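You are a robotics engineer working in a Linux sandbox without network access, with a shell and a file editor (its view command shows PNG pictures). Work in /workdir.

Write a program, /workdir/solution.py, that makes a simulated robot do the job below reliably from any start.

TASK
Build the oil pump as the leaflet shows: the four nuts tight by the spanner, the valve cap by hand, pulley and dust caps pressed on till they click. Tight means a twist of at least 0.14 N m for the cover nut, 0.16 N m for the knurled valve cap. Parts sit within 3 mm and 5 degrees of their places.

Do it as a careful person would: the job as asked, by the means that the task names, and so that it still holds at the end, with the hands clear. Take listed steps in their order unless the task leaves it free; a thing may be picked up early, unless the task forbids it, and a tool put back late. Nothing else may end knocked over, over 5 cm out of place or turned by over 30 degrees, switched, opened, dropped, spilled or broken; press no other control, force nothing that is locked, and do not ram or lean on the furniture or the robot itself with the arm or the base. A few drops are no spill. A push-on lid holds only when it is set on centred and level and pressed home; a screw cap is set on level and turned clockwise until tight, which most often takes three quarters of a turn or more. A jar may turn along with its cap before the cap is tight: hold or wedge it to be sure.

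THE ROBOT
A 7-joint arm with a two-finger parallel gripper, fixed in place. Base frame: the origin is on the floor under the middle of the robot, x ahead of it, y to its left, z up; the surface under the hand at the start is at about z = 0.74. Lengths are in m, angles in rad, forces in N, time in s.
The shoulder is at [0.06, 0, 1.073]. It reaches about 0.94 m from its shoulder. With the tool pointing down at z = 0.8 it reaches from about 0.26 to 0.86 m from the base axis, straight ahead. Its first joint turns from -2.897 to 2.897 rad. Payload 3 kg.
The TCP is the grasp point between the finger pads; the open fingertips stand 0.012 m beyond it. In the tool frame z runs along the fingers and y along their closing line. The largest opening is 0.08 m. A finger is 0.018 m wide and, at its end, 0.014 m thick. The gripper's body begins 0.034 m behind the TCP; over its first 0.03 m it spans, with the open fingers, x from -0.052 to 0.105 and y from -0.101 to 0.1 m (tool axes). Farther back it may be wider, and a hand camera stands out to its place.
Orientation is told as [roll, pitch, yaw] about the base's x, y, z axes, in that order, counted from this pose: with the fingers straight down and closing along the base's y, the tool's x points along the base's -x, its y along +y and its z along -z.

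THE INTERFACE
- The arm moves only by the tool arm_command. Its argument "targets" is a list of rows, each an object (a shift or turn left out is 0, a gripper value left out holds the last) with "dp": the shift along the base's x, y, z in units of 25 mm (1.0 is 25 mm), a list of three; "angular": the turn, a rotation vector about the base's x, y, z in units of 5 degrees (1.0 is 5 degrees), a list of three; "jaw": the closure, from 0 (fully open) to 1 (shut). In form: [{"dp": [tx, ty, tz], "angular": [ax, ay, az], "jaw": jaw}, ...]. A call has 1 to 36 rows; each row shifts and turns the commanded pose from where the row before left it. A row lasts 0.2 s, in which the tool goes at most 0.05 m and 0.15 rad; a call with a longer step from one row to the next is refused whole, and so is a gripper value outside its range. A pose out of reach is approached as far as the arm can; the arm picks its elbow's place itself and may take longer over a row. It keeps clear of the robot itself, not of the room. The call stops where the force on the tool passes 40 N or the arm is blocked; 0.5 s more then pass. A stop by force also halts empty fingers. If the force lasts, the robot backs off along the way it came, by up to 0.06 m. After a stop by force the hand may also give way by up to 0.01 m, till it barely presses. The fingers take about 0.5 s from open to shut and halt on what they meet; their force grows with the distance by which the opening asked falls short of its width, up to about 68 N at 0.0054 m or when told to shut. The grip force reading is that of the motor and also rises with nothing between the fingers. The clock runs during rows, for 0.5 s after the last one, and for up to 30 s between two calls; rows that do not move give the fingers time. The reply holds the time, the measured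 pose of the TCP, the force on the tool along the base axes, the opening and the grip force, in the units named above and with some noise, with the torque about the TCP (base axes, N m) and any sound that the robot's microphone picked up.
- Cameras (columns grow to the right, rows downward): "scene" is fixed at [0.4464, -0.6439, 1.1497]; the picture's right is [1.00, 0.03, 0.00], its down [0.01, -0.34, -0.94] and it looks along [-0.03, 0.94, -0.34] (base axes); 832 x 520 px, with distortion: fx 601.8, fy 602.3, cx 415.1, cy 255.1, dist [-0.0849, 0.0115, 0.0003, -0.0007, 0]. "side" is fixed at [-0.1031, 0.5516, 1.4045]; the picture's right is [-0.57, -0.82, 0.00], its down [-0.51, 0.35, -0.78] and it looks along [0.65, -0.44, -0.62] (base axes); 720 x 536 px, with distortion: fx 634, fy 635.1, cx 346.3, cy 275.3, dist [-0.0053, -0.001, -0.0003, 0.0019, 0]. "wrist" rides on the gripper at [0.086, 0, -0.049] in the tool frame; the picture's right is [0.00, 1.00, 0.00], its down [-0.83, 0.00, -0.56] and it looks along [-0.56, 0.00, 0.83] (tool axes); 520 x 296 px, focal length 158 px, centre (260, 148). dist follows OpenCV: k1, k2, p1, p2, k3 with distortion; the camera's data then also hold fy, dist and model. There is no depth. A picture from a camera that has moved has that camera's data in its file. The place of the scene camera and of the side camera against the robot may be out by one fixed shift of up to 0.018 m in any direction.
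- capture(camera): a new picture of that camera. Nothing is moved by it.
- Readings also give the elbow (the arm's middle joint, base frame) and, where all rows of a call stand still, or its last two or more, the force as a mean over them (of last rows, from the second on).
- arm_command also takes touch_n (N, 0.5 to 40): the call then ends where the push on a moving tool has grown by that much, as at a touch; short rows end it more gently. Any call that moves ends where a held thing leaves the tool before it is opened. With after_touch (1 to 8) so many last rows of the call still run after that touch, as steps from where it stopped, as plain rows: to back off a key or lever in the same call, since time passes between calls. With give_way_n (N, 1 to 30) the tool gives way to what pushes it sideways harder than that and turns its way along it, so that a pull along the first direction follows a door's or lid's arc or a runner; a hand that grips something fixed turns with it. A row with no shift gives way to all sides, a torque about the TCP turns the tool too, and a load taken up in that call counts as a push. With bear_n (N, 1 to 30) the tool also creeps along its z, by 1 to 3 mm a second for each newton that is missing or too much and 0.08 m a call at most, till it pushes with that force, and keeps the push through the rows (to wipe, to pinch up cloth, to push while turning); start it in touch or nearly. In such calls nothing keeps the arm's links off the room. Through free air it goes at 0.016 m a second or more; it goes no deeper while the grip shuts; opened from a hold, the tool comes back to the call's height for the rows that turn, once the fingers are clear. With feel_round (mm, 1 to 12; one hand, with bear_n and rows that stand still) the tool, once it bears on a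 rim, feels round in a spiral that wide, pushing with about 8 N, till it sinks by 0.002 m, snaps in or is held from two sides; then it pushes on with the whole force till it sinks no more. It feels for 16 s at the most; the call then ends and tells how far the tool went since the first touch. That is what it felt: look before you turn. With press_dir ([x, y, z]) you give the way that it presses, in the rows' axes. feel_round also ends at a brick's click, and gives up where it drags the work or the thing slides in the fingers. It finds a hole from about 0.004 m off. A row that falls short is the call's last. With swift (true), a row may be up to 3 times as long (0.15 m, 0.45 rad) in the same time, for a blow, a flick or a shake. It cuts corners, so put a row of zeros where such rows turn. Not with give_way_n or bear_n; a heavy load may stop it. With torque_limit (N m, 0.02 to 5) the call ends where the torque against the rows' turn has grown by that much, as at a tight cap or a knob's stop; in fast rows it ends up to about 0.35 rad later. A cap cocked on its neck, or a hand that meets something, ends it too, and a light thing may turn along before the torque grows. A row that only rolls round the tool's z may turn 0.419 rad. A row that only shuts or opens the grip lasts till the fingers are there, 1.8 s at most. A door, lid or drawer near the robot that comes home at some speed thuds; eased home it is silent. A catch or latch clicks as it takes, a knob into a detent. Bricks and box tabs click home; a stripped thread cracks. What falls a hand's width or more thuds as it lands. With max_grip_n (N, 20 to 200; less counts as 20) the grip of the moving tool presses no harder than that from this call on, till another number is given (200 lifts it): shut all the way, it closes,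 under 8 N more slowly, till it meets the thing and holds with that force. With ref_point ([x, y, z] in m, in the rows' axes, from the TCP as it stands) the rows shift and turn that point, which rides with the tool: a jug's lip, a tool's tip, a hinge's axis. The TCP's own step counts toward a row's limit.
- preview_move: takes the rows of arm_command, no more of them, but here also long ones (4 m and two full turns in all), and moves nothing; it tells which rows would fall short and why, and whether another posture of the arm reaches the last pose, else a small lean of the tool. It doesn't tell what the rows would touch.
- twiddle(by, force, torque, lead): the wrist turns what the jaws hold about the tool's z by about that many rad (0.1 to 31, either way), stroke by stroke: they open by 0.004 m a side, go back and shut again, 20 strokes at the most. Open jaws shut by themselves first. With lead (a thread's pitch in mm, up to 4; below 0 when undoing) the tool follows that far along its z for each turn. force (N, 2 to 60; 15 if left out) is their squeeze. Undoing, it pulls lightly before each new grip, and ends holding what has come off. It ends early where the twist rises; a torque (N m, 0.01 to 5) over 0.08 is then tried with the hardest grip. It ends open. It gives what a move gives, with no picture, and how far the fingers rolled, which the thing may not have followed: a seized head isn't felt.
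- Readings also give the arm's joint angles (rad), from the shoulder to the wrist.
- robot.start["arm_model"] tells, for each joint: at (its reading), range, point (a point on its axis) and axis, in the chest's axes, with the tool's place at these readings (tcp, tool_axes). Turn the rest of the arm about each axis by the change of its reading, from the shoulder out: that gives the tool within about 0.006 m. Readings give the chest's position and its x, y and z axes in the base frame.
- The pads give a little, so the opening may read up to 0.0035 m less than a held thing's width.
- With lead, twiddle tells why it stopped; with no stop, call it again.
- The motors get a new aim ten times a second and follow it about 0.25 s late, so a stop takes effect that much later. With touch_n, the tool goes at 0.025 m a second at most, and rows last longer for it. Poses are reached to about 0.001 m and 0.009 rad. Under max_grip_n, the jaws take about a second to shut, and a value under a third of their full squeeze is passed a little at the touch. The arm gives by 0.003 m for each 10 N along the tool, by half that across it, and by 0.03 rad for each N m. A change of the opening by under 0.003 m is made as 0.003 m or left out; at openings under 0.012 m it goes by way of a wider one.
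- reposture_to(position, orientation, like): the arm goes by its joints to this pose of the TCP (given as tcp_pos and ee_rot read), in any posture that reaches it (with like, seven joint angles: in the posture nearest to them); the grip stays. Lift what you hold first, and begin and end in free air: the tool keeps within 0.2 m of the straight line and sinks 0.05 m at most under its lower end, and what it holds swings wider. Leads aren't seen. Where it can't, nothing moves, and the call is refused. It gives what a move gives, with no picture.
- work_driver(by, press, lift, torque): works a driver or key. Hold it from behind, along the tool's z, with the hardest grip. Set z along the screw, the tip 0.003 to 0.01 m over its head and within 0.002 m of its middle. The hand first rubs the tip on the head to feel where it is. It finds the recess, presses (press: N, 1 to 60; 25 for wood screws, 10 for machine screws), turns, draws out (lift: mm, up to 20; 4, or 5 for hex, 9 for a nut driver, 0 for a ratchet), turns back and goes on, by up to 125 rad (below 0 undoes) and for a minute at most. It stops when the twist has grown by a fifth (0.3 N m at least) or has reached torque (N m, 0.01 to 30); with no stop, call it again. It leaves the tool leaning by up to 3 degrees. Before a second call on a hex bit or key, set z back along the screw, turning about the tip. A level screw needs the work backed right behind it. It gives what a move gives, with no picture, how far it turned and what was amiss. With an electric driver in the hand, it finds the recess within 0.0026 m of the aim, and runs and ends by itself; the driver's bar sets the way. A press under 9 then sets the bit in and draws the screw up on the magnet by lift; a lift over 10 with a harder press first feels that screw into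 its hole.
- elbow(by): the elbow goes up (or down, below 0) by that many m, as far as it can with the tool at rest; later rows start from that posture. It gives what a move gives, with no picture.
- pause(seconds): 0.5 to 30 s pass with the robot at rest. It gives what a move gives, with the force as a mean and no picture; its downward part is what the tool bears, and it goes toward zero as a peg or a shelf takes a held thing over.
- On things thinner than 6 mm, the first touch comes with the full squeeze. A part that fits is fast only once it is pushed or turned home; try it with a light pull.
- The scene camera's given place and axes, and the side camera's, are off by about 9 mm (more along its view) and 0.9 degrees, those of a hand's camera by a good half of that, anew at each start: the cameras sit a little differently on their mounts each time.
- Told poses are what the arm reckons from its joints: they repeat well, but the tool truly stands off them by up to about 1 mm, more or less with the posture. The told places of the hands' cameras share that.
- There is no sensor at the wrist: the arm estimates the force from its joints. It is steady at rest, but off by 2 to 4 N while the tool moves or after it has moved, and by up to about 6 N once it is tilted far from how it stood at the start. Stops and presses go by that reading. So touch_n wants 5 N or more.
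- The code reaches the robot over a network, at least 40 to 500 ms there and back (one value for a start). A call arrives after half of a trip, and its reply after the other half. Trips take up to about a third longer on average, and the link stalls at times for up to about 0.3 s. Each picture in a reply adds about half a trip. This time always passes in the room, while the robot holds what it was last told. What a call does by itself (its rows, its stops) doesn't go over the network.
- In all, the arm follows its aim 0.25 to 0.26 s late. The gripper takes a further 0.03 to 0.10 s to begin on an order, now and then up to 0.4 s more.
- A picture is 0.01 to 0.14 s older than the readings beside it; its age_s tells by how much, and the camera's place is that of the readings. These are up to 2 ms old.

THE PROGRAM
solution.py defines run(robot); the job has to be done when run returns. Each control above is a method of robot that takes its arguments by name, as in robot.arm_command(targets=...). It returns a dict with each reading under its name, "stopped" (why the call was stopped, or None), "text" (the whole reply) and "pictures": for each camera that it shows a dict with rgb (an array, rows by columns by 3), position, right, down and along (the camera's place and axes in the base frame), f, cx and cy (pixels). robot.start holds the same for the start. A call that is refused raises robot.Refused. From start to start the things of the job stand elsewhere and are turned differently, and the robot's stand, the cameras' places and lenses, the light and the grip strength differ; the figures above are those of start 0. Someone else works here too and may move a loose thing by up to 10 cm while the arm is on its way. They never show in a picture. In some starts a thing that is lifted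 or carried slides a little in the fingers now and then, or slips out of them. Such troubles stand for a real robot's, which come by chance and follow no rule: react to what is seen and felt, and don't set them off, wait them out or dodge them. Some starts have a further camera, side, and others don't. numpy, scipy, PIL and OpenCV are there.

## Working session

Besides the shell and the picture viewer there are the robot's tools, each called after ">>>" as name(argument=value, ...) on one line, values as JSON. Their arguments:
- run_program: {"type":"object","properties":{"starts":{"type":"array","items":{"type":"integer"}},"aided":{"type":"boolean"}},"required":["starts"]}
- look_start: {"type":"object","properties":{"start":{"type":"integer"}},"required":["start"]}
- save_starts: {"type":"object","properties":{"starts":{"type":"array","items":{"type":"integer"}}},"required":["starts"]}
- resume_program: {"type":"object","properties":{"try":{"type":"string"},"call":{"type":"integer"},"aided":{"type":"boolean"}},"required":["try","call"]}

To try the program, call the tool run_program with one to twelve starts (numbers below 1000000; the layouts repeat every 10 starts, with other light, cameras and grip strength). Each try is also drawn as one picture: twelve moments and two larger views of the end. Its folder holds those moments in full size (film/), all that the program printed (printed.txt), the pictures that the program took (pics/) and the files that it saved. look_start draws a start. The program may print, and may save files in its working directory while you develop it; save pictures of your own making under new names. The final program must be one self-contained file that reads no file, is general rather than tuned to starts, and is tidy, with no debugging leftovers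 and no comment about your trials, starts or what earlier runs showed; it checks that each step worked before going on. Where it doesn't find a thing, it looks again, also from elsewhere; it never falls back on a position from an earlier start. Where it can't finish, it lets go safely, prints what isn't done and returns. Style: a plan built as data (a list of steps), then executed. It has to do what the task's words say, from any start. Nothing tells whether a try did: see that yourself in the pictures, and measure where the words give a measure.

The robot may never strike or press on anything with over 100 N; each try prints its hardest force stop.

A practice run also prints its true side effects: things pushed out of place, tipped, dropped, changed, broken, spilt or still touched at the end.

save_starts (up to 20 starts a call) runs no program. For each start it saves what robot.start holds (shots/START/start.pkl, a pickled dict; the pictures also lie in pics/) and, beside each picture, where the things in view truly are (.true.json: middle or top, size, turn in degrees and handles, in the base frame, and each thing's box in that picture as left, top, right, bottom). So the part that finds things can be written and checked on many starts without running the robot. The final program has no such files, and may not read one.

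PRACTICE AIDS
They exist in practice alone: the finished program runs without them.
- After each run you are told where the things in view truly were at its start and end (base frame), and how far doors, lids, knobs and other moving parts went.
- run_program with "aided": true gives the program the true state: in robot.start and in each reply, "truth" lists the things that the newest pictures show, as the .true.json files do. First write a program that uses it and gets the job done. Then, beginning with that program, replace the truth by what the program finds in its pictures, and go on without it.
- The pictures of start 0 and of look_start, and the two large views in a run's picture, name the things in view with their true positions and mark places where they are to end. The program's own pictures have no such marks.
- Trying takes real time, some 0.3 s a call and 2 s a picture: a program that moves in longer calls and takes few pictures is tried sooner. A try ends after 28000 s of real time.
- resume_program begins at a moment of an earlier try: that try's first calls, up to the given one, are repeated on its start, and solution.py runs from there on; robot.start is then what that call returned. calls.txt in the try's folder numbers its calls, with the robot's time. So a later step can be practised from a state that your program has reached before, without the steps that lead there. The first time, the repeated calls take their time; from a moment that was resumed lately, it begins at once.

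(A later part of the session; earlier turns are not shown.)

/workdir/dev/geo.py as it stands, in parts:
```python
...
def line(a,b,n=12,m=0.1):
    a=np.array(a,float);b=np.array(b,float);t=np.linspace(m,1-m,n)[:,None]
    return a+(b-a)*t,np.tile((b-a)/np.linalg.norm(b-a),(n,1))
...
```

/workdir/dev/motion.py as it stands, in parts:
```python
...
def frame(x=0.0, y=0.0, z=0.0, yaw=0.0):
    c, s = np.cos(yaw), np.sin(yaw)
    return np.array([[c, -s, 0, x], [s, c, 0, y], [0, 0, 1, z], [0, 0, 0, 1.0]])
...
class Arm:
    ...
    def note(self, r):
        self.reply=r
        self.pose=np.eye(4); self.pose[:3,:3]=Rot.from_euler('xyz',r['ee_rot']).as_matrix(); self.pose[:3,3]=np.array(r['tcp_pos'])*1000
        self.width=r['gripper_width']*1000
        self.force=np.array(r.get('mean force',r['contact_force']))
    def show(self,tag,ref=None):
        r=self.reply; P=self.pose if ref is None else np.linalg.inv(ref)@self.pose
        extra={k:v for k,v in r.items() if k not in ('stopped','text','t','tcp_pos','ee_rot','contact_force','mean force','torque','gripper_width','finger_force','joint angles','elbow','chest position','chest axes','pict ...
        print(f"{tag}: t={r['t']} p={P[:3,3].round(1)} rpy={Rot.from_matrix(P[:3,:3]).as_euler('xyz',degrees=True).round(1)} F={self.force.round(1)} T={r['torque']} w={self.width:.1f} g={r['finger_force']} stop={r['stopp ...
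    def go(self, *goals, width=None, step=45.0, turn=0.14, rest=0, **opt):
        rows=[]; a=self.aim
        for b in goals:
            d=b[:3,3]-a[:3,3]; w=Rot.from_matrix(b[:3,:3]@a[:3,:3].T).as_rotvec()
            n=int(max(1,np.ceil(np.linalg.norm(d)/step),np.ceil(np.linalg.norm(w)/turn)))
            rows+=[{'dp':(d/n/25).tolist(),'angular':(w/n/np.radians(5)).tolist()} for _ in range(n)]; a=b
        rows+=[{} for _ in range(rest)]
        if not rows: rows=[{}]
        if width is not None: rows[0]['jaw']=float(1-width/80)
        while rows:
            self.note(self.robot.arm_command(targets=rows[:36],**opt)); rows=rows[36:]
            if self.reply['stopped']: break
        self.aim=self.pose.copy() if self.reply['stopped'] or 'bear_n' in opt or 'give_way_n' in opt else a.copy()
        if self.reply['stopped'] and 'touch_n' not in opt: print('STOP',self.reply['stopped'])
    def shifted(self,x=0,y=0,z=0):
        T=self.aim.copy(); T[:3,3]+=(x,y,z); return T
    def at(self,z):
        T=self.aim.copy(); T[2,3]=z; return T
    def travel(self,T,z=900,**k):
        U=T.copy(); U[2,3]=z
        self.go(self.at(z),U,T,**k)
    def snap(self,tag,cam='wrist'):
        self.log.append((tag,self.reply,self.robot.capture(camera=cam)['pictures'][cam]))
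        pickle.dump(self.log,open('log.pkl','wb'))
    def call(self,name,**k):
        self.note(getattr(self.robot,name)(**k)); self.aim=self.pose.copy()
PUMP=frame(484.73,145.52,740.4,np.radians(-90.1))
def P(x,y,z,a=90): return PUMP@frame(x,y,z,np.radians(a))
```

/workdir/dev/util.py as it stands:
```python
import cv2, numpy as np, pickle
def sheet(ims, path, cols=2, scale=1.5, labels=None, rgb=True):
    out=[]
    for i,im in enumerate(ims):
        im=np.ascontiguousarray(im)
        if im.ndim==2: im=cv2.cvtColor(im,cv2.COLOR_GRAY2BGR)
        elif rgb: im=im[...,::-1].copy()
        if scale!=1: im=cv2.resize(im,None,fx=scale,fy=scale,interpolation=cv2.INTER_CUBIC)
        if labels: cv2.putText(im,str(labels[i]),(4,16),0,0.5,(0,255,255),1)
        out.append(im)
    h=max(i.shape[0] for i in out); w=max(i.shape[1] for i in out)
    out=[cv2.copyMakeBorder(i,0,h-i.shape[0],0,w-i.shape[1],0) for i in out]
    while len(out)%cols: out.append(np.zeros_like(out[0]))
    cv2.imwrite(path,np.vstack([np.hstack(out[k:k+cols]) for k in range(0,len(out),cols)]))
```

>>> run_program(starts=[0])

```text
start 0: the program ran to its end; ended at 82 s after 60 calls; force stops 0; side effects: none; picture: runs/006_start0/film.png
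truly, at the start (base frame, m): bronze bush middle [0.61, 0.187, 0.749], turned 179.0 degrees; dowel pin middle [0.356, -0.103, 0.765], turned -85.0 degrees; bronze bush middle [0.646, 0.154, 0.749], turned -109.0 degrees; dowel pin middle [0.361, -0.155, 0.765], turned -85.0 degrees; shaft seal middle [0.582, -0.002, 0.745], turned -87.0 degrees; gear chamber middle [0.353, 0.446, 0.764], turned -96.0 degrees; copper gasket middle [0.452, 0.436, 0.767], turned -96.0 degrees; pump cover middle [0.557, 0.426, 0.764], turned -96.0 degrees; long-shaft gear middle [0.404, 0.104, 0.779], turned -151.0 degrees; short-shaft gear middle [0.325, 0.126, 0.763], turned 132.0 degrees; valve piston middle [0.359, 0.238, 0.748], turned -173.0 degrees; valve spring middle [0.51, -0.141, 0.765], turned -85.0 degrees; cover nut middle [0.406, -0.099, 0.759], turned -85.0 degrees; cover nut middle [0.411, -0.15, 0.759], turned -85.0 degrees; cover nut middle [0.462, 0.058, 0.755], turned 43.0 degrees; cover nut middle [0.46, -0.146, 0.759], turned -85.0 degrees
truly, at the end (base frame, m): bronze bush middle [0.485, 0.158, 0.785], turned 179.0 degrees; dowel pin middle [0.475, 0.173, 0.784], turned -37.0 degrees; bronze bush middle [0.484, 0.127, 0.786], turned -90.0 degrees; dowel pin middle [0.485, 0.102, 0.789], turned -78.0 degrees; shaft seal middle [0.582, -0.002, 0.745], turned -87.0 degrees; gear chamber middle [0.353, 0.446, 0.764], turned -96.0 degrees; copper gasket middle [0.452, 0.436, 0.767], turned -96.0 degrees; pump cover middle [0.557, 0.426, 0.764], turned -96.0 degrees; long-shaft gear middle [0.404, 0.104, 0.779], turned -151.0 degrees; short-shaft gear middle [0.325, 0.126, 0.763], turned 132.0 degrees; valve piston middle [0.359, 0.238, 0.748], turned -173.0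 degrees; valve spring middle [0.51, -0.141, 0.765], turned -85.0 degrees; cover nut middle [0.406, -0.098, 0.759], turned -85.0 degrees; cover nut middle [0.411, -0.15, 0.759], turned -85.0 degrees; cover nut middle [0.462, 0.058, 0.755], turned 43.0 degrees; cover nut middle [0.46, -0.146, 0.759], turned -85.0 degrees
0.04, -0.16, 0.07] w=6.7 g=0.5 stop=None 
up: t=46.1 p=[15.4 -0.7 87.4] rpy=[ 0.1  0.1 90. ] F=[-1.4  0.1  0.1] T=[0.02, -0.25, 0.0] w=6.7 g=0.0 stop=None 
at: t=50.4 p=[ 355.1 -101.7  785.6] rpy=[-0.2  0.1 -0.1] F=[-0.6 -1.1  1.5] T=[0.18, -0.08, 0.21] w=25.8 g=0.0 stop=None 
gripped: t=52.5 p=[ 355.1 -102.   785.6] rpy=[-0.3  0.1 -0.1] F=[-0.6 -1.4  1.6] T=[0.16, -0.07, 0.21] w=6.7 g=52.6 stop=None 
hover: t=57.0 p=[-43.3  -0.1  86.5] rpy=[-0.3  0.2 90. ] F=[-0.9 -0.6  0.7] T=[0.04, -0.2, 0.05] w=6.7 g=52.1 stop=None 
in: t=58.6 p=[-42.9   0.3  81.6] rpy=[-0.3  0.1 90. ] F=[-1.4 -0.6  3.8] T=[-0.05, -0.16, 0.01] w=6.7 g=52.7 stop=stopped in row 4: the force on the tool changed by as much as was asked; the commanded pose now lies on the row's line, as far along as the tool got {'stopped in row 4': "the force on the tool changed by as much as was asked; the commanded pose now lies on the row's line, as far along as the tool got"}
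rest: t=59.6 p=[-42.9   0.2  81.6] rpy=[-0.3  0.1 90. ] F=[-0.6 -0.3  1.4] T=[-0.04, -0.21, 0.01] w=6.7 g=52.2 stop=None 
more: t=61.4 p=[-43.    0.3  81.6] rpy=[-0.3  0.2 90. ] F=[-0.9 -0.5  1.5] T=[-0.02, -0.2, -0.02] w=6.7 g=52.2 stop=stopped in row 5: the force on the tool changed by as much as was asked; the commanded pose now lies on the row's line, as far along as the tool got {'stopped in row 5': "the force on the tool changed by as much as was asked; the commanded pose now lies on the row's line, as far along as the tool got"}
at: t=68.2 p=[ 360.4 -153.4  786.2] rpy=[-0.  -0.2 -0.1] F=[-1.4  0.6  1. ] T=[0.03, -0.33, 0.08] w=25.8 g=0.1 stop=None 
gripped: t=70.1 p=[ 360.4 -153.6  786.2] rpy=[-0.  -0.2 -0.1] F=[-1.5  0.4  1.1] T=[0.04, -0.34, 0.07] w=6.7 g=53.4 stop=None 
hover: t=74.5 p=[41.8 -0.9 87.2] rpy=[-0.  -0.2 90. ] F=[0.4 0.1 0.2] T=[0.07, 0.01, 0.2] w=6.7 g=54.0 stop=None 
in: t=76.1 p=[42.4 -0.3 81.7] rpy=[-0.  -0.2 90. ] F=[ 0.  -0.3  0.8] T=[0.14, -0.02, 0.15] w=6.7 g=53.4 stop=stopped in row 4: the force on the tool changed by as much as was asked; the commanded pose now lies on the row's line, as far along as the tool got {'stopped in row 4': "the force on the tool changed by as much as was asked; the commanded pose now lies on the row's line, as far along as the tool got"}
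rest: t=77.2 p=[42.5 -0.3 81.6] rpy=[-0.  -0.2 90. ] F=[-0.2 -0.2  1. ] T=[0.13, -0.02, 0.15] w=6.7 g=53.1 stop=None 
more: t=79.2 p=[42.9 -0.7 76.3] rpy=[-0.2 -0.2 90. ] F=[ 0.2 -2.7  1. ] T=[-0.01, -0.09, 0.29] w=6.7 g=53.4 stop=None
```

```bash
cd /workdir; sed -i "s/{extra or ''}/{ {k:v for k,v in extra.items() if not k.startswith('stopped')} or ''}/; s/stop={r\['stopped'\]}/stop={(r['stopped'] or '')[:60]}/" dev/motion.py; cut -c1-200 runs/006_start0/printed.txt | head -36; cat > dev/snaps.py <<'EOF'
from util import *
import sys
L=pickle.load(open(sys.argv[1]+'/log.pkl','rb'))
sel=eval(sys.argv[2]) if len(sys.argv)>2 else range(len(L))
box=eval(sys.argv[3]) if len(sys.argv)>3 else (190,170,330,296)
sc=float(sys.argv[4]) if len(sys.argv)>4 else 2
ims=[L[i][2]['rgb'][box[1]:box[3],box[0]:box[2]] for i in sel if i<len(L)]
sheet(ims,'v/a.png',cols=min(len(ims),max(1,int(1600/(box[2]-box[0])/sc))),scale=sc,labels=[f'{i} {L[i][0]}' for i in sel if i<len(L)])
EOF
python3 dev/snaps.py runs/006_start0 "[0,1,2,3,5,8,9,10,12,13]" "(185,150,335,296)"
```

```text
at: t=5.5 p=[609.6 188.4 762.3] rpy=[-0.1  0.2  0. ] F=[0.8 0.5 0.8] T=[0.02, -0.02, 0.05] w=35.9 g=0.0 stop=None 
gripped: t=7.5 p=[609.5 188.4 762.3] rpy=[-0.1  0.3 -0. ] F=[0.2 0.6 0.8] T=[0.01, -0.04, 0.06] w=17.5 g=15.8 stop=None 
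hover: t=11.4 p=[-15.1   0.1  67. ] rpy=[ 0.   0.1 90.1] F=[-1.8 -0.4  2. ] T=[0.01, -0.2, 0.05] w=17.5 g=15.9 stop=None 
in: t=13.4 p=[-15.    0.6  62.1] rpy=[ 0.   0.  90.1] F=[-0.7 -0.4  2. ] T=[0.11, -0.12, 0.07] w=17.5 g=15.7 stop=stopped in row 5: the force on the tool changed by as much as was asked; the commanded
t: 13.4
tcp_pos: [0.4854, 0.1605, 0.8025]
ee_rot: [0.0, 0.0, 0.0]
contact_force: [-0.7, -0.4, 2.0]
torque: [0.11, -0.12, 0.07]
gripper_width: 0.0175
finger_force: 15.7
joint angles: [0.302, 0.3, 0.051, 2.534, -0.049, 0.307, 0.396]
elbow: [0.2231, 0.055, 1.35]
joints allow a turn about the tool's z of: [2.443, -4.712]
chest position: [-0.0002, 0.0001, 1.0731]
chest axes: [[1.0, 0.0, 0.0], [0.0, 1.0, 0.0], [0.0, 0.0, 1.0]]
stopped in row 5: the force on the tool changed by as much as was asked; the commanded pose now lies on the row's line, as far along as the tool got
rest: t=14.4 p=[-15.    0.6  62.1] rpy=[ 0.   0.  90.1] F=[-0.7 -0.4  1.9] T=[0.1, -0.12, 0.08] w=17.5 g=15.5 stop=None 
press: t=21.3 p=[-15.3   1.3  67.6] rpy=[ 0.  -0.3 90.1] F=[-0.8 -0.6  3.4] T=[0.1, -0.27, 0.2] w=5.3 g=0.0 stop=stopped in row 10: the force on the tool changed by as much as was asked; the commanded
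rest: t=22.3 p=[-15.3   1.2  67.6] rpy=[ 0.  -0.3 90.1] F=[-0.6 -0.6  3.1] T=[0.12, -0.27, 0.2] w=5.3 g=0.4 stop=None 
up: t=23.4 p=[-15.3   0.5  87.4] rpy=[ 0.  -0.2 90.1] F=[-2.3  0.7 -0.6] T=[0.0, -0.4, 0.11] w=5.3 g=0.1 stop=None 
at: t=27.3 p=[644.7 154.9 761.5] rpy=[0.  0.4 0. ] F=[-1.8  0.8  0.9] T=[-0.05, -0.21, 0.18] w=36.1 g=0.0 stop=None 
gripped: t=29.6 p=[644.8 154.9 761.6] rpy=[0.  0.4 0. ] F=[-1.9  0.8  1. ] T=[-0.05, -0.21, 0.17] w=17.0 g=12.9 stop=None 
hover: t=33.7 p=[15.5 -0.8 66.8] rpy=[ 0.   0.4 90.1] F=[-0.7 -0.2  1.5] T=[0.16, 0.03, 0.1] w=17.0 g=13.3 stop=None 
in: t=35.3 p=[15.5 -0.4 65.2] rpy=[ 0.1  0.3 90. ] F=[-0.9 -1.   3.3] T=[0.27, -0.09, 0.16] w=17.0 g=13.2 stop=stopped in row 4: the force on the tool changed by as much as was asked; the commanded po

rest: t=36.3 p=[15.5 -0.4 65.3] rpy=[ 0.1  0.3 90. ] F=[-0.8 -0.9  3.1] T=[0.25, -0.1, 0.15] w=17.0 g=13.5 stop=None 
press: t=44.0 p=[15.5  0.2 68.2] rpy=[ 0.1  0.  90. ] F=[-0.1  0.2  2.6] T=[-0.09, -0.16, 0.09] w=6.7 g=0.0 stop=stopped in row 11: the force on the tool changed by as much as was asked; the commanded
rest: t=45.0 p=[15.3 -0.2 68.2] rpy=[ 0.1  0.  90. ] F=[ 0.4 -0.2  3.4] T=[-0.04, -0.16, 0.07] w=6.7 g=0.5 stop=None 
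up: t=46.1 p=[15.4 -0.7 87.4] rpy=[ 0.1  0.1 90. ] F=[-1.4  0.1  0.1] T=[0.02, -0.25, 0.0] w=6.7 g=0.0 stop=None 
at: t=50.4 p=[ 355.1 -101.7  785.6] rpy=[-0.2  0.1 -0.1] F=[-0.6 -1.1  1.5] T=[0.18, -0.08, 0.21] w=25.8 g=0.0 stop=None 
gripped: t=52.5 p=[ 355.1 -102.   785.6] rpy=[-0.3  0.1 -0.1] F=[-0.6 -1.4  1.6] T=[0.16, -0.07, 0.21] w=6.7 g=52.6 stop=None 
hover: t=57.0 p=[-43.3  -0.1  86.5] rpy=[-0.3  0.2 90. ] F=[-0.9 -0.6  0.7] T=[0.04, -0.2, 0.05] w=6.7 g=52.1 stop=None 
in: t=58.6 p=[-42.9   0.3  81.6] rpy=[-0.3  0.1 90. ] F=[-1.4 -0.6  3.8] T=[-0.05, -0.16, 0.01] w=6.7 g=52.7 stop=stopped in row 4: the force on the tool changed by as much as was asked; the commanded
rest: t=59.6 p=[-42.9   0.2  81.6] rpy=[-0.3  0.1 90. ] F=[-0.6 -0.3  1.4] T=[-0.04, -0.21, 0.01] w=6.7 g=52.2 stop=None 
more: t=61.4 p=[-43.    0.3  81.6] rpy=[-0.3  0.2 90. ] F=[-0.9 -0.5  1.5] T=[-0.02, -0.2, -0.02] w=6.7 g=52.2 stop=stopped in row 5: the force on the tool changed by as much as was asked; the command
```

View /workdir/v/a.png

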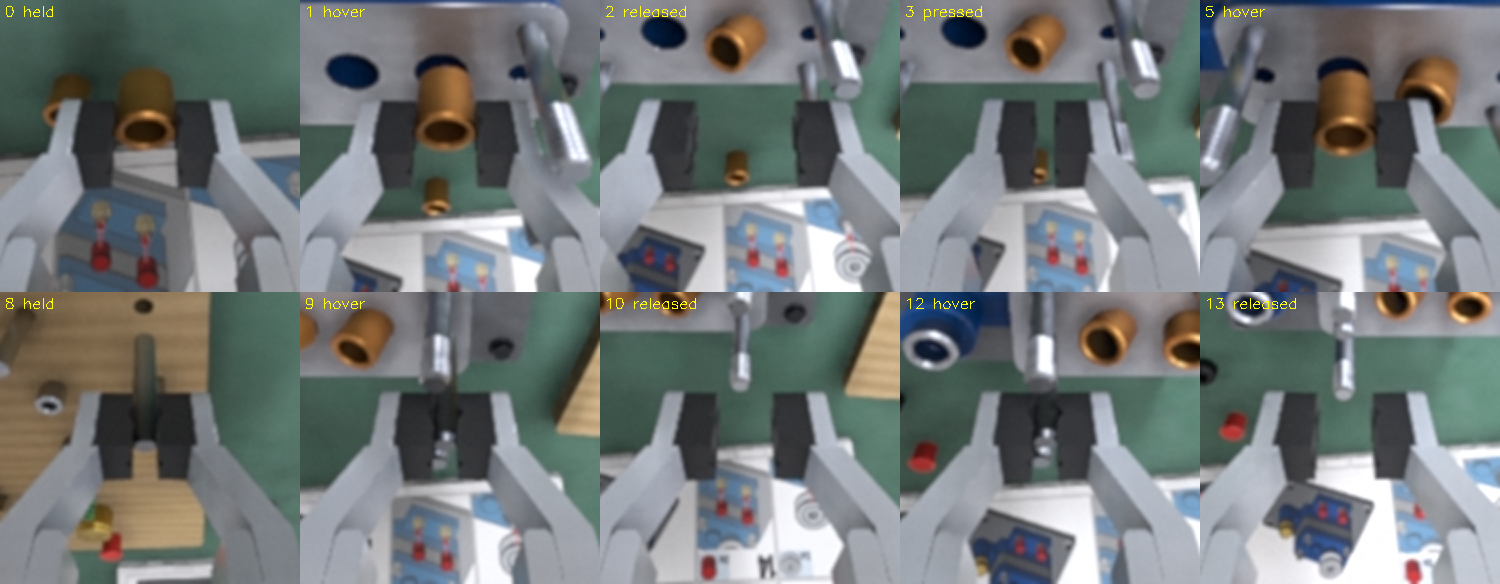

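```bash
cd /workdir; python3 - <<'EOF'
s=open('dev/motion.py').read()
old=s[s.index("    def go("):s.index("    def shifted")]
new='''    def go(self, *goals, width=None, step=45.0, turn=0.14, rest=0, **opt):
        rows=[]; a=self.aim; path=[a]
        for b in goals:
            d=b[:3,3]-a[:3,3]; w=Rot.from_matrix(b[:3,:3]@a[:3,:3].T).as_rotvec()
            n=int(max(1,np.ceil(np.linalg.norm(d)/step),np.ceil(np.linalg.norm(w)/turn)))
            for k in range(1,n+1):
                rows.append({'dp':(d/n/25).tolist(),'angular':(w/n/np.radians(5)).tolist()})
                T=np.eye(4); T[:3,:3]=Rot.from_rotvec(w*k/n).as_matrix()@a[:3,:3]; T[:3,3]=a[:3,3]+d*k/n; path.append(T)
            a=b
        for _ in range(rest if rows else max(rest,1)): rows.append({}); path.append(a)
        if width is not None: rows[0]['jaw']=float(1-width/80)
        for k in range(0,len(rows),36):
            self.note(self.robot.arm_command(targets=rows[k:k+36],**opt))
            if self.reply['stopped']: break
        self.aim=a.copy()
        why=self.reply['stopped'] or ''
        if "on the row's line" in why:
            d=a[:3,3]-path[0][:3,3]; d/=np.linalg.norm(d)+1e-9
            self.aim[:3,3]+=d*(d@(self.pose[:3,3]-a[:3,3]))
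        elif why or 'bear_n' in opt or 'give_way_n' in opt:
            self.aim=self.pose.copy(); print('   TEXT',self.reply['text'].split('chest axes')[1].split(']]')[1].strip())
    def settle(self,T,tol=0.25):
        for i in range(5):
            e=T[:3,3]-self.pose[:3,3]; w=Rot.from_matrix(T[:3,:3]@self.pose[:3,:3].T).as_rotvec()
            print('   settle',e.round(2),(w*1000).round())
            if np.linalg.norm(e[:2])<tol and np.linalg.norm(w)<0.006: break
            U=T.copy(); self.aim[:3,3]=self.pose[:3,3]; self.aim[:3,:3]=self.pose[:3,:3]
            V=T.copy(); V[2,3]+=3
            self.go(V,U,rest=1)
'''
open('dev/motion.py','w').write(s.replace(old,new))
EOF
cat > dev/exp.py <<'EOF'
def run(robot):
    A=Arm(robot)
    def pick(x,y,z,yaw,w,grip=200):
        A.travel(frame(x,y,z+40,np.radians(yaw)),width=w)
        A.go(A.at(z),step=20,rest=1); A.settle(frame(x,y,z,np.radians(yaw)))
        A.go(width=0,max_grip_n=grip); A.show('gripped')
        A.go(A.at(z+30),step=20); A.snap('held')
    def probe(T):
        for d in ((1.5,0),(-1.5,0),(0,1.5),(0,-1.5),(0,0)):
            U=T.copy(); U[:2,3]+=PUMP[:2,:2]@d
            A.go(U,rest=2); A.show(f'probe{d}',PUMP)
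    for (x,y),bx in (((609.4,188.1),-15),((645.5,155.2),15)):
        pick(x,y,762.4,0,36,40)
        A.travel(P(bx,0,40+22+3),rest=1); A.settle(P(bx,0,65))
        A.go(P(bx,0,40+15),step=2,touch_n=6); A.show('in',PUMP)
        if A.reply['stopped']:
            A.go(rest=3,bear_n=8,feel_round=2); A.show('felt',PUMP)
        probe(A.aim.copy())
        A.go(width=28); A.go(A.shifted(z=25),step=15); A.snap('released')
        A.go(width=6)
        A.go(P(bx,0,40+10),step=3,touch_n=15); A.show('press',PUMP)
        A.go(A.shifted(z=20),step=15); A.snap('pressed')
    for (x,y),bx in (((355.6,-101.8),-42),((360.6,-153.7),42)):
        pick(x,y,786,0,26)
        A.travel(P(bx,0,40+42+3),rest=1); A.settle(P(bx,0,85))
        A.go(P(bx,0,40+36),step=2,touch_n=6); A.show('in',PUMP)
        if A.reply['stopped']:
            A.go(rest=3,bear_n=8,feel_round=2); A.show('felt',PUMP)
        else:
            probe(A.aim.copy())
        A.go(A.shifted(z=-15),step=2,touch_n=12); A.show('more',PUMP)
        A.go(width=16); A.go(A.shifted(z=35),step=15); A.snap('released')
EOF
cat dev/motion.py dev/exp.py > solution.py
```

```text
(no output)
```

>>> run_program(starts=[0])

```text
start 0: the program ran to its end; ended at 142 s after 99 calls; force stops 1, the hardest at 40 N; side effects: none; picture: runs/007_start0/film.png
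truly, at the start (base frame, m): bronze bush middle [0.61, 0.187, 0.749], turned 179.0 degrees; dowel pin middle [0.356, -0.103, 0.765], turned -85.0 degrees; bronze bush middle [0.646, 0.154, 0.749], turned -109.0 degrees; dowel pin middle [0.361, -0.155, 0.765], turned -85.0 degrees; shaft seal middle [0.582, -0.002, 0.745], turned -87.0 degrees; gear chamber middle [0.353, 0.446, 0.764], turned -96.0 degrees; copper gasket middle [0.452, 0.436, 0.767], turned -96.0 degrees; pump cover middle [0.557, 0.426, 0.764], turned -96.0 degrees; long-shaft gear middle [0.404, 0.104, 0.779], turned -151.0 degrees; short-shaft gear middle [0.325, 0.126, 0.763], turned 132.0 degrees; valve piston middle [0.359, 0.238, 0.748], turned -173.0 degrees; valve spring middle [0.51, -0.141, 0.765], turned -85.0 degrees; cover nut middle [0.406, -0.099, 0.759], turned -85.0 degrees; cover nut middle [0.411, -0.15, 0.759], turned -85.0 degrees; cover nut middle [0.462, 0.058, 0.755], turned 43.0 degrees; cover nut middle [0.46, -0.146, 0.759], turned -85.0 degrees
truly, at the end (base frame, m): bronze bush middle [0.485, 0.159, 0.771], turned 178.0 degrees; dowel pin middle [0.485, 0.186, 0.789], turned -79.0 degrees; bronze bush middle [0.485, 0.129, 0.771], turned -106.0 degrees; dowel pin middle [0.485, 0.102, 0.789], turned -79.0 degrees; shaft seal middle [0.582, -0.002, 0.745], turned -87.0 degrees; gear chamber middle [0.353, 0.446, 0.764], turned -96.0 degrees; copper gasket middle [0.452, 0.436, 0.767], turned -96.0 degrees; pump cover middle [0.557, 0.426, 0.764], turned -96.0 degrees; long-shaft gear middle [0.404, 0.104, 0.779], turned -151.0 degrees; short-shaft gear middle [0.325, 0.126, 0.763], turned 132.0 degrees; valve piston middle [0.359, 0.238, 0.748], turned -173.0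 degrees; valve spring middle [0.51, -0.141, 0.765], turned -85.0 degrees; cover nut middle [0.406, -0.098, 0.759], turned -85.0 degrees; cover nut middle [0.411, -0.15, 0.759], turned -85.0 degrees; cover nut middle [0.462, 0.058, 0.755], turned 43.0 degrees; cover nut middle [0.461, -0.145, 0.759], turned -85.0 degrees
F=[-0.5  0.5  1.2] T=[-0.08, -0.11, 0.11] w=6.4 g=68.2 stop=stopped in row 4: the force on the tool changed by as much a {'stops so far': '1, the hardest at 40 N'}
   TEXT stops so far: 1, the hardest at 40 N
stopped in row 3: it sank and bears again, or is held from two sides; the commanded pose is now the measured one
felt: t=107.5 p=[-41.1  -0.8  69.7] rpy=[-0.5  0.3 90. ] F=[-1.  -0.9  7.2] T=[-0.03, -0.03, 0.04] w=6.4 g=68.0 stop=stopped in row 3: it sank and bears again, or is held from t {'the tool went since the first touch': [-0.0012, -0.0013, -0.0119], 'stops so far': '1, the hardest at 40 N'}
more: t=109.0 p=[-41.2  -0.7  69.6] rpy=[-0.5  0.3 90. ] F=[-0.6 -0.4  1.5] T=[-0.04, 0.0, -0.01] w=6.4 g=67.8 stop=stopped in row 4: the force on the tool changed by as much a {'stops so far': '1, the hardest at 40 N'}
   settle [-0.2  0.3  0.4] [-1.  0.  3.]
   settle [-0.2 -0.5  0. ] [-2. -0. -5.]
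   settle [-0.2  0.4 -0.3] [-2.  0.  3.]
   settle [ 0.3 -0.5  0.1] [-2.  0.  3.]
   settle [ 0.1  0.4 -0.5] [-2. -0. -5.]
gripped: t=123.4 p=[ 360.3 -153.6  786.4] rpy=[-0.2  0.  -0.1] F=[-0.2  1.2  2.1] T=[-0.15, -0.13, 0.02] w=6.4 g=67.9 stop= {'stops so far': '1, the hardest at 40 N'}
   settle [-0.14 -0.38  0.3 ] [ 3.  2. -1.]
   settle [-0.04  0.02  0.2 ] [ 3. -0. -1.]
in: t=130.8 p=[43.  -0.1 75.9] rpy=[-0.3  0.  90. ] F=[-0.4  0.8  1.2] T=[-0.08, -0.05, 0.17] w=6.4 g=68.2 stop= {'stops so far': '1, the hardest at 40 N'}
probe(1.5, 0): t=132.1 p=[43.8  0.  76. ] rpy=[-0.2  0.  90. ] F=[-0.8  1.8  0.8] T=[-0.02, -0.07, 0.13] w=6.4 g=68.7 stop= {'stops so far': '1, the hardest at 40 N'}
probe(-1.5, 0): t=133.3 p=[42.9 -0.1 76. ] rpy=[-0.5  0.  90. ] F=[-0.8 -2.5  1.4] T=[-0.15, -0.17, 0.13] w=6.4 g=67.9 stop= {'stops so far': '1, the hardest at 40 N'}
probe(0, 1.5): t=134.6 p=[43.2  0.4 75.8] rpy=[-0.3  0.1 90. ] F=[-2.6  0.   1. ] T=[-0.16, -0.07, 0.08] w=6.4 g=68.1 stop= {'stops so far': '1, the hardest at 40 N'}
probe(0, -1.5): t=135.8 p=[42.9 -0.4 76. ] rpy=[-0.4 -0.3 90. ] F=[ 1.1 -1.4 -0. ] T=[-0.13, -0.14, 0.06] w=6.4 g=68.4 stop= {'stops so far': '1, the hardest at 40 N'}
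probe(0, 0): t=137.1 p=[43.  -0.2 76. ] rpy=[-0.3 -0.1 90. ] F=[-0.8  0.3  0.4] T=[-0.07, -0.09, 0.06] w=6.4 g=67.9 stop= {'stops so far': '1, the hardest at 40 N'}
more: t=139.2 p=[43.2 -0.2 69.7] rpy=[-0.3  0.  90. ] F=[-0.6  1.6  1.5] T=[-0.22, -0.04, 0.02] w=6.4 g=67.8 stop=stopped in row 7: the force on the tool changed by as much a {'stops so far': '1, the hardest at 40 N'}
```

```bash
cd /workdir; cut -c1-260 $(ls -d runs/*|tail -1)/printed.txt | sed 's/stopped in row//; s/the force on the tool changed.*/touch/'
```

```text
   settle [-0.2 -0.3  0.1] [ 2. -3. -0.]
   settle [-0.  -0.3 -0.1] [ 0. -3.  0.]
   settle [-0.2  0.4 -0.6] [ 0. -1.  0.]
   settle [-0.1  0.4 -0.2] [ 0. -5.  0.]
   settle [-0.7  0.  -0.3] [ 0.  0. -2.]
gripped: t=13.4 p=[609.6 188.  762.8] rpy=[ 0.2  0.2 -0. ] F=[3.3 0.2 3.9] T=[0.04, 0.46, 0.05] w=16.8 g=40.1 stop= 
   settle [ 1.26 -0.18  0.7 ] [-4. 14. -2.]
   settle [-0.94 -0.48 -0.2 ] [-2. -3. -2.]
   settle [0.16 0.92 0.8 ] [ 7. -2.  7.]
   settle [ 0.06 -0.28 -0.3 ] [-1.  5. -2.]
   settle [ 0.26 -0.38  0.  ] [-2. -3. -2.]
in: t=25.1 p=[-14.9   0.4  62.5] rpy=[ 0.1  0.2 90.1] F=[-2.1  0.3  1.5] T=[-0.01, -0.28, 0.27] w=16.8 g=40.1 stop= 4: touch
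   TEXT  3: it sank and bears again, or is held from two sides; the commanded pose is now the measured one
felt: t=29.6 p=[-13.3  -0.5  51.9] rpy=[-0.1  0.1 90.1] F=[-2.4  0.1  6.7] T=[0.14, -0.21, 0.23] w=16.8 g=40.0 stop= 3: it sank and bears again, or is held from t {'the tool went since the first touch': [-0.0012, -0.0015, -0.0106]}
probe(1.5, 0): t=30.8 p=[-13.2  -0.5  51.9] rpy=[ 0.   0.1 90.1] F=[-0.8  2.5  0.7] T=[0.17, -0.21, 0.24] w=16.8 g=40.4 stop= 
probe(-1.5, 0): t=32.1 p=[-13.8  -0.4  51.9] rpy=[-0.2  0.1 90. ] F=[-0.3 -2.6  1. ] T=[0.13, -0.21, 0.21] w=16.8 g=40.0 stop= 
probe(0, 1.5): t=33.3 p=[-13.7  -0.1  51.9] rpy=[-0.1  0.2 90.1] F=[-3.5 -1.1  1.2] T=[0.16, -0.13, 0.2] w=16.8 g=40.7 stop= 
probe(0, -1.5): t=34.5 p=[-13.5  -0.7  52.2] rpy=[-0.1 -0.1 90. ] F=[ 2.  -1.5 -0.4] T=[0.2, -0.21, 0.12] w=16.8 g=40.1 stop= 
probe(0, 0): t=35.8 p=[-13.5  -0.6  52.1] rpy=[-0.1  0.1 90. ] F=[-0.9 -0.8 -0.1] T=[0.2, -0.2, 0.12] w=16.8 g=40.0 stop= 
   TEXT stops so far: 1, the hardest at 40 N
 9: the force on the tool passed its limit at 40 N (the readings are from after the stop); the commanded pose is now the measured one
press: t=43.0 p=[-14.7   0.2  52.1] rpy=[-0.1  0.1 90. ] F=[-0.4 -0.2  0.9] T=[-0.08, -0.04, 0.04] w=7.1 g=0.1 stop= 9: the force on the tool passed its limit at  {'stops so far': '1, the hardest at 40 N'}
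   settle [ 0.  -0.2  0.5] [ 2. -2.  2.]
gripped: t=49.9 p=[645.5 155.4 762. ] rpy=[-0.1  0.1  0. ] F=[-1.7 -0.4  1.9] T=[0.06, -0.24, 0.21] w=16.8 g=40.0 stop= {'stops so far': '1, the hardest at 40 N'}
   settle [0.4  0.12 0.2 ] [ 2. -2. -2.]
   settle [-0.6   0.32  0.  ] [ 2. -2.  0.]
   settle [-0.1   0.02 -0.5 ] [-3.  5. -2.]
   settle [-0.2  -0.08 -0.3 ] [-3.  5. -2.]
   settle [ 0.4  -0.18  0.3 ] [-3. -4. -2.]
in: t=61.6 p=[14.7 -0.4 61.7] rpy=[-0.3  0.2 89.6] F=[-1.  -0.7  0.8] T=[0.03, 0.01, 0.06] w=16.8 g=40.3 stop= 3: touch
   TEXT stops so far: 1, the hardest at 40 N
 3: it sank and bears again, or is held from two sides; the commanded pose is now the measured one
felt: t=65.3 p=[16.4 -0.9 51.7] rpy=[ 0.   0.  89.6] F=[-1.5 -0.8  5.9] T=[0.03, 0.03, 0.25] w=16.8 g=40.3 stop= 3: it sank and bears again, or is held from t {'the tool went since the first touch': [-0.0007, -0.002, -0.0099], 'stops so far': '1,
probe(1.5, 0): t=66.6 p=[16.8 -0.7 51.8] rpy=[ 0.   0.  89.6] F=[-0.5  1.3  0. ] T=[0.06, 0.01, 0.22] w=16.8 g=40.4 stop= {'stops so far': '1, the hardest at 40 N'}
probe(-1.5, 0): t=67.9 p=[16.1 -0.4 51.9] rpy=[-0.1  0.  89.6] F=[-0.6 -3.5  0.3] T=[-0.02, -0.05, 0.18] w=16.8 g=39.6 stop= {'stops so far': '1, the hardest at 40 N'}
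probe(0, 1.5): t=69.1 p=[16.2  0.4 51.8] rpy=[-0.   0.1 89.6] F=[-2.6 -1.4 -0.1] T=[-0.05, 0.0, 0.16] w=16.8 g=40.0 stop= {'stops so far': '1, the hardest at 40 N'}
probe(0, -1.5): t=70.4 p=[16.2 -0.9 52.2] rpy=[ 0.  -0.1 89.6] F=[ 1.8 -1.6 -0.5] T=[-0.02, 0.03, 0.16] w=16.8 g=39.7 stop= {'stops so far': '1, the hardest at 40 N'}
probe(0, 0): t=71.6 p=[16.2 -0.9 52.2] rpy=[ 0.   0.  89.6] F=[-0.4 -0.9 -0.4] T=[-0.02, 0.07, 0.16] w=16.8 g=40.1 stop= {'stops so far': '1, the hardest at 40 N'}
press: t=78.2 p=[14.5  0.1 51.8] rpy=[ 0.   0.  90.1] F=[-2.5 -0.3  6.4] T=[0.06, -0.13, 0.21] w=6.2 g=0.1 stop= {'stops so far': '1, the hardest at 40 N'}
   settle [ 0.1 -0.6  0.3] [ 0. -1.  0.]
   settle [ 0.  -0.3 -0.6] [ 0. -1.  0.]
   settle [-0.3  0.4  0.1] [ 0. -1.  0.]
   settle [-0.1  0.2  0.2] [0. 7. 0.]
   settle [-0.3 -0.4  0. ] [ 0. -4. -2.]
gripped: t=90.8 p=[ 355.3 -102.   786.1] rpy=[-0.1  0.1  0. ] F=[-0.5 -1.1  1.2] T=[0.01, -0.25, 0.21] w=6.4 g=68.1 stop= {'stops so far': '1, the hardest at 40 N'}
   settle [ 0.   -0.58  0.2 ] [-2.  2.  0.]
   settle [-0.1   0.72 -0.2 ] [-2.  2.  0.]
   settle [ 0.   -0.38  0.7 ] [-2.  2.  0.]
   settle [ 0.    0.62 -0.9 ] [ 9. -7.  0.]
   settle [-0.2  -0.28  0.4 ] [-2.  2.  0.]
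in: t=103.0 p=[-42.3  -0.   81.6] rpy=[ 0.1  0.  90. ] F=[-0.5  0.5  1.2] T=[-0.08, -0.11, 0.11] w=6.4 g=68.2 stop= 4: touch
   TEXT stops so far: 1, the hardest at 40 N
 3: it sank and bears again, or is held from two sides; the commanded pose is now the measured one
felt: t=107.5 p=[-41.1  -0.8  69.7] rpy=[-0.5  0.3 90. ] F=[-1.  -0.9  7.2] T=[-0.03, -0.03, 0.04] w=6.4 g=68.0 stop= 3: it sank and bears again, or is held from t {'the tool went since the first touch': [-0.0012, -0.0013, -0.0119], 'stops so far
more: t=109.0 p=[-41.2  -0.7  69.6] rpy=[-0.5  0.3 90. ] F=[-0.6 -0.4  1.5] T=[-0.04, 0.0, -0.01] w=6.4 g=67.8 stop= 4: touch
   settle [-0.2  0.3  0.4] [-1.  0.  3.]
   settle [-0.2 -0.5  0. ] [-2. -0. -5.]
   settle [-0.2  0.4 -0.3] [-2.  0.  3.]
   settle [ 0.3 -0.5  0.1] [-2.  0.  3.]
   settle [ 0.1  0.4 -0.5] [-2. -0. -5.]
gripped: t=123.4 p=[ 360.3 -153.6  786.4] rpy=[-0.2  0.  -0.1] F=[-0.2  1.2  2.1] T=[-0.15, -0.13, 0.02] w=6.4 g=67.9 stop= {'stops so far': '1, the hardest at 40 N'}
   settle [-0.14 -0.38  0.3 ] [ 3.  2. -1.]
   settle [-0.04  0.02  0.2 ] [ 3. -0. -1.]
in: t=130.8 p=[43.  -0.1 75.9] rpy=[-0.3  0.  90. ] F=[-0.4  0.8  1.2] T=[-0.08, -0.05, 0.17] w=6.4 g=68.2 stop= {'stops so far': '1, the hardest at 40 N'}
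probe(1.5, 0): t=132.1 p=[43.8  0.  76. ] rpy=[-0.2  0.  90. ] F=[-0.8  1.8  0.8] T=[-0.02, -0.07, 0.13] w=6.4 g=68.7 stop= {'stops so far': '1, the hardest at 40 N'}
probe(-1.5, 0): t=133.3 p=[42.9 -0.1 76. ] rpy=[-0.5  0.  90. ] F=[-0.8 -2.5  1.4] T=[-0.15, -0.17, 0.13] w=6.4 g=67.9 stop= {'stops so far': '1, the hardest at 40 N'}
probe(0, 1.5): t=134.6 p=[43.2  0.4 75.8] rpy=[-0.3  0.1 90. ] F=[-2.6  0.   1. ] T=[-0.16, -0.07, 0.08] w=6.4 g=68.1 stop= {'stops so far': '1, the hardest at 40 N'}
probe(0, -1.5): t=135.8 p=[42.9 -0.4 76. ] rpy=[-0.4 -0.3 90. ] F=[ 1.1 -1.4 -0. ] T=[-0.13, -0.14, 0.06] w=6.4 g=68.4 stop= {'stops so far': '1, the hardest at 40 N'}
probe(0, 0): t=137.1 p=[43.  -0.2 76. ] rpy=[-0.3 -0.1 90. ] F=[-0.8  0.3  0.4] T=[-0.07, -0.09, 0.06] w=6.4 g=67.9 stop= {'stops so far': '1, the hardest at 40 N'}
more: t=139.2 p=[43.2 -0.2 69.7] rpy=[-0.3  0.  90. ] F=[-0.6  1.6  1.5] T=[-0.22, -0.04, 0.02] w=6.4 g=67.8 stop= 7: touch
```

```bash
cd /workdir
cat > dev/exp.py <<'EOF'
def run(robot):
    A=Arm(robot)
    rng=np.random.default_rng(0)
    A.travel(P(0,0,120),rest=1)
    out=[]
    def err(tag):
        e=A.pose[:3,3]-A.aim[:3,3]; w=Rot.from_matrix(A.pose[:3,:3]@A.aim[:3,:3].T).as_rotvec()*1000
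        out.append((tag,np.r_[e,w]))
    for tag,up,step,rest in (('a',30,15,1),('b',30,15,4),('c',10,2,1),('d',4,4,1),('e',10,10,0),('f',3,0.5,0),('g',40,40,0)):
        for i in range(8):
            T=P(*rng.uniform(-20,20,2),120,90+rng.uniform(-20,20))
            U=T.copy(); U[2,3]+=up
            A.go(U); A.go(T,step=step,rest=rest); err(tag)
            if tag=='a':
                A.go(A.shifted(z=3),T); err('a2')
                A.go(A.shifted(z=3),T); err('a3')
    for t in sorted(set(o[0] for o in out)):
        E=np.array([o[1] for o in out if o[0]==t]); print(t,'mean',E.mean(0).round(2),'sd',E.std(0).round(2))
    print(np.array([o[1] for o in out[:12]]).round(1))
EOF
cat dev/motion.py dev/exp.py > solution.py;  python3 - <<'EOF'
import sys; sys.path.insert(0,'dev')
from util import *
L=pickle.load(open('runs/005_start0/log.pkl','rb'))
ims=[L[4][2]['rgb'][190:260,150:230],L[4][2]['rgb'][190:260,285:365],L[0][2]['rgb'][190:260,190:330],L[1][2]['rgb'][190:260,215:305],L[3][2]['rgb'][190:260,215:305]]
ims=[(255*(i/255.)**0.7).astype(np.uint8) for i in ims]
sheet([np.hstack(ims[:2]+ims[3:4]),np.hstack([ims[2],ims[4]])],'v/a.png',cols=1,scale=6)
EOF
```

```text
(no output)
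```

>>> run_program(starts=[0])

```text
start 0: the program ran to its end; ended at 164 s after 129 calls; force stops 0; side effects: none; picture: runs/008_start0/film.png
truly, at the start (base frame, m): bronze bush middle [0.61, 0.187, 0.749], turned 179.0 degrees; dowel pin middle [0.356, -0.103, 0.765], turned -85.0 degrees; bronze bush middle [0.646, 0.154, 0.749], turned -109.0 degrees; dowel pin middle [0.361, -0.155, 0.765], turned -85.0 degrees; shaft seal middle [0.582, -0.002, 0.745], turned -87.0 degrees; gear chamber middle [0.353, 0.446, 0.764], turned -96.0 degrees; copper gasket middle [0.452, 0.436, 0.767], turned -96.0 degrees; pump cover middle [0.557, 0.426, 0.764], turned -96.0 degrees; long-shaft gear middle [0.404, 0.104, 0.779], turned -151.0 degrees; short-shaft gear middle [0.325, 0.126, 0.763], turned 132.0 degrees; valve piston middle [0.359, 0.238, 0.748], turned -173.0 degrees; valve spring middle [0.51, -0.141, 0.765], turned -85.0 degrees; cover nut middle [0.406, -0.099, 0.759], turned -85.0 degrees; cover nut middle [0.411, -0.15, 0.759], turned -85.0 degrees; cover nut middle [0.462, 0.058, 0.755], turned 43.0 degrees; cover nut middle [0.46, -0.146, 0.759], turned -85.0 degrees
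truly, at the end (base frame, m): bronze bush middle [0.61, 0.187, 0.749], turned 179.0 degrees; dowel pin middle [0.356, -0.103, 0.765], turned -85.0 degrees; bronze bush middle [0.646, 0.154, 0.749], turned -109.0 degrees; dowel pin middle [0.361, -0.155, 0.765], turned -85.0 degrees; shaft seal middle [0.582, -0.002, 0.745], turned -87.0 degrees; gear chamber middle [0.353, 0.446, 0.764], turned -96.0 degrees; copper gasket middle [0.452, 0.436, 0.767], turned -96.0 degrees; pump cover middle [0.557, 0.426, 0.764], turned -96.0 degrees; long-shaft gear middle [0.404, 0.104, 0.779], turned -151.0 degrees; short-shaft gear middle [0.325, 0.126, 0.763], turned 132.0 degrees; valve piston middle [0.359, 0.238, 0.748], turned -173.0 degrees; valve spring middle [0.51, -0.141, 0.765], turned -85.0 degrees; cover nut middle [0.406, -0.099, 0.759], turned -85.0 degrees; cover nut middle [0.411, -0.15, 0.759], turned -85.0 degrees; cover nut middle [0.462, 0.058, 0.755], turned 43.0 degrees; cover nut middle [0.46, -0.146, 0.759], turned -85.0 degrees
a mean [ 0.42  0.08  0.01 -0.51  1.37  1.15] sd [0.25 0.24 0.22 2.4  3.12 2.24]
a2 mean [ 0.37  0.05 -0.29 -0.76  0.98  1.15] sd [0.24 0.25 0.25 2.36 3.   2.24]
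a3 mean [ 0.37  0.08  0.11 -0.56  0.78  1.16] sd [0.25 0.28 0.18 2.27 3.19 2.24]
b mean [ 0.08  0.08 -0.21  2.84 -0.7  -0.49] sd [0.29 0.16 0.28 0.81 2.35 1.98]
c mean [ 0.1   0.36 -0.12  0.5  -1.    1.59] sd [0.24 0.15 0.25 2.09 1.77 1.84]
d mean [-0.26  0.35 -0.51  1.55 -0.78  2.41] sd [0.37 0.27 0.24 1.45 2.   1.61]
e mean [-0.26  0.42 -0.56  1.49  0.21 -0.38] sd [0.3  0.29 0.23 1.61 1.32 1.15]
f mean [-0.7   0.39 -0.51 -0.03  0.44  0.18] sd [0.17 0.35 0.42 1.55 2.55 2.27]
g mean [-0.61  0.48 -0.21 -0.32 -1.48 -0.9 ] sd [0.31 0.39 0.28 2.5  2.14 2.03]
[[ 0.4 -0.4  0.   1.   2.8 -2.8]
 [ 0.4 -0.4 -0.4  1.   2.8 -2.8]
 [ 0.3 -0.4  0.   1.   2.8 -2.8]
 [ 0.4 -0.2 -0.4 -1.7  5.8 -0.4]
 [ 0.4 -0.2 -0.2 -1.1  3.8 -0.4]
 [ 0.3 -0.2  0.1 -1.1  3.8 -0.4]
 [ 0.7  0.2 -0.2  1.9  2.1  1.3]
 [ 0.7  0.1  0.   1.9  2.1  1.3]
 [ 0.7  0.1  0.3  1.9  2.1  1.3]
 [ 0.5  0.3  0.3  2.8 -1.   4.9]
 [ 0.5 -0.1 -0.1  2.1 -2.9  4.9]
 [ 0.6 -0.1  0.2  2.1 -2.9  4.9]]
```

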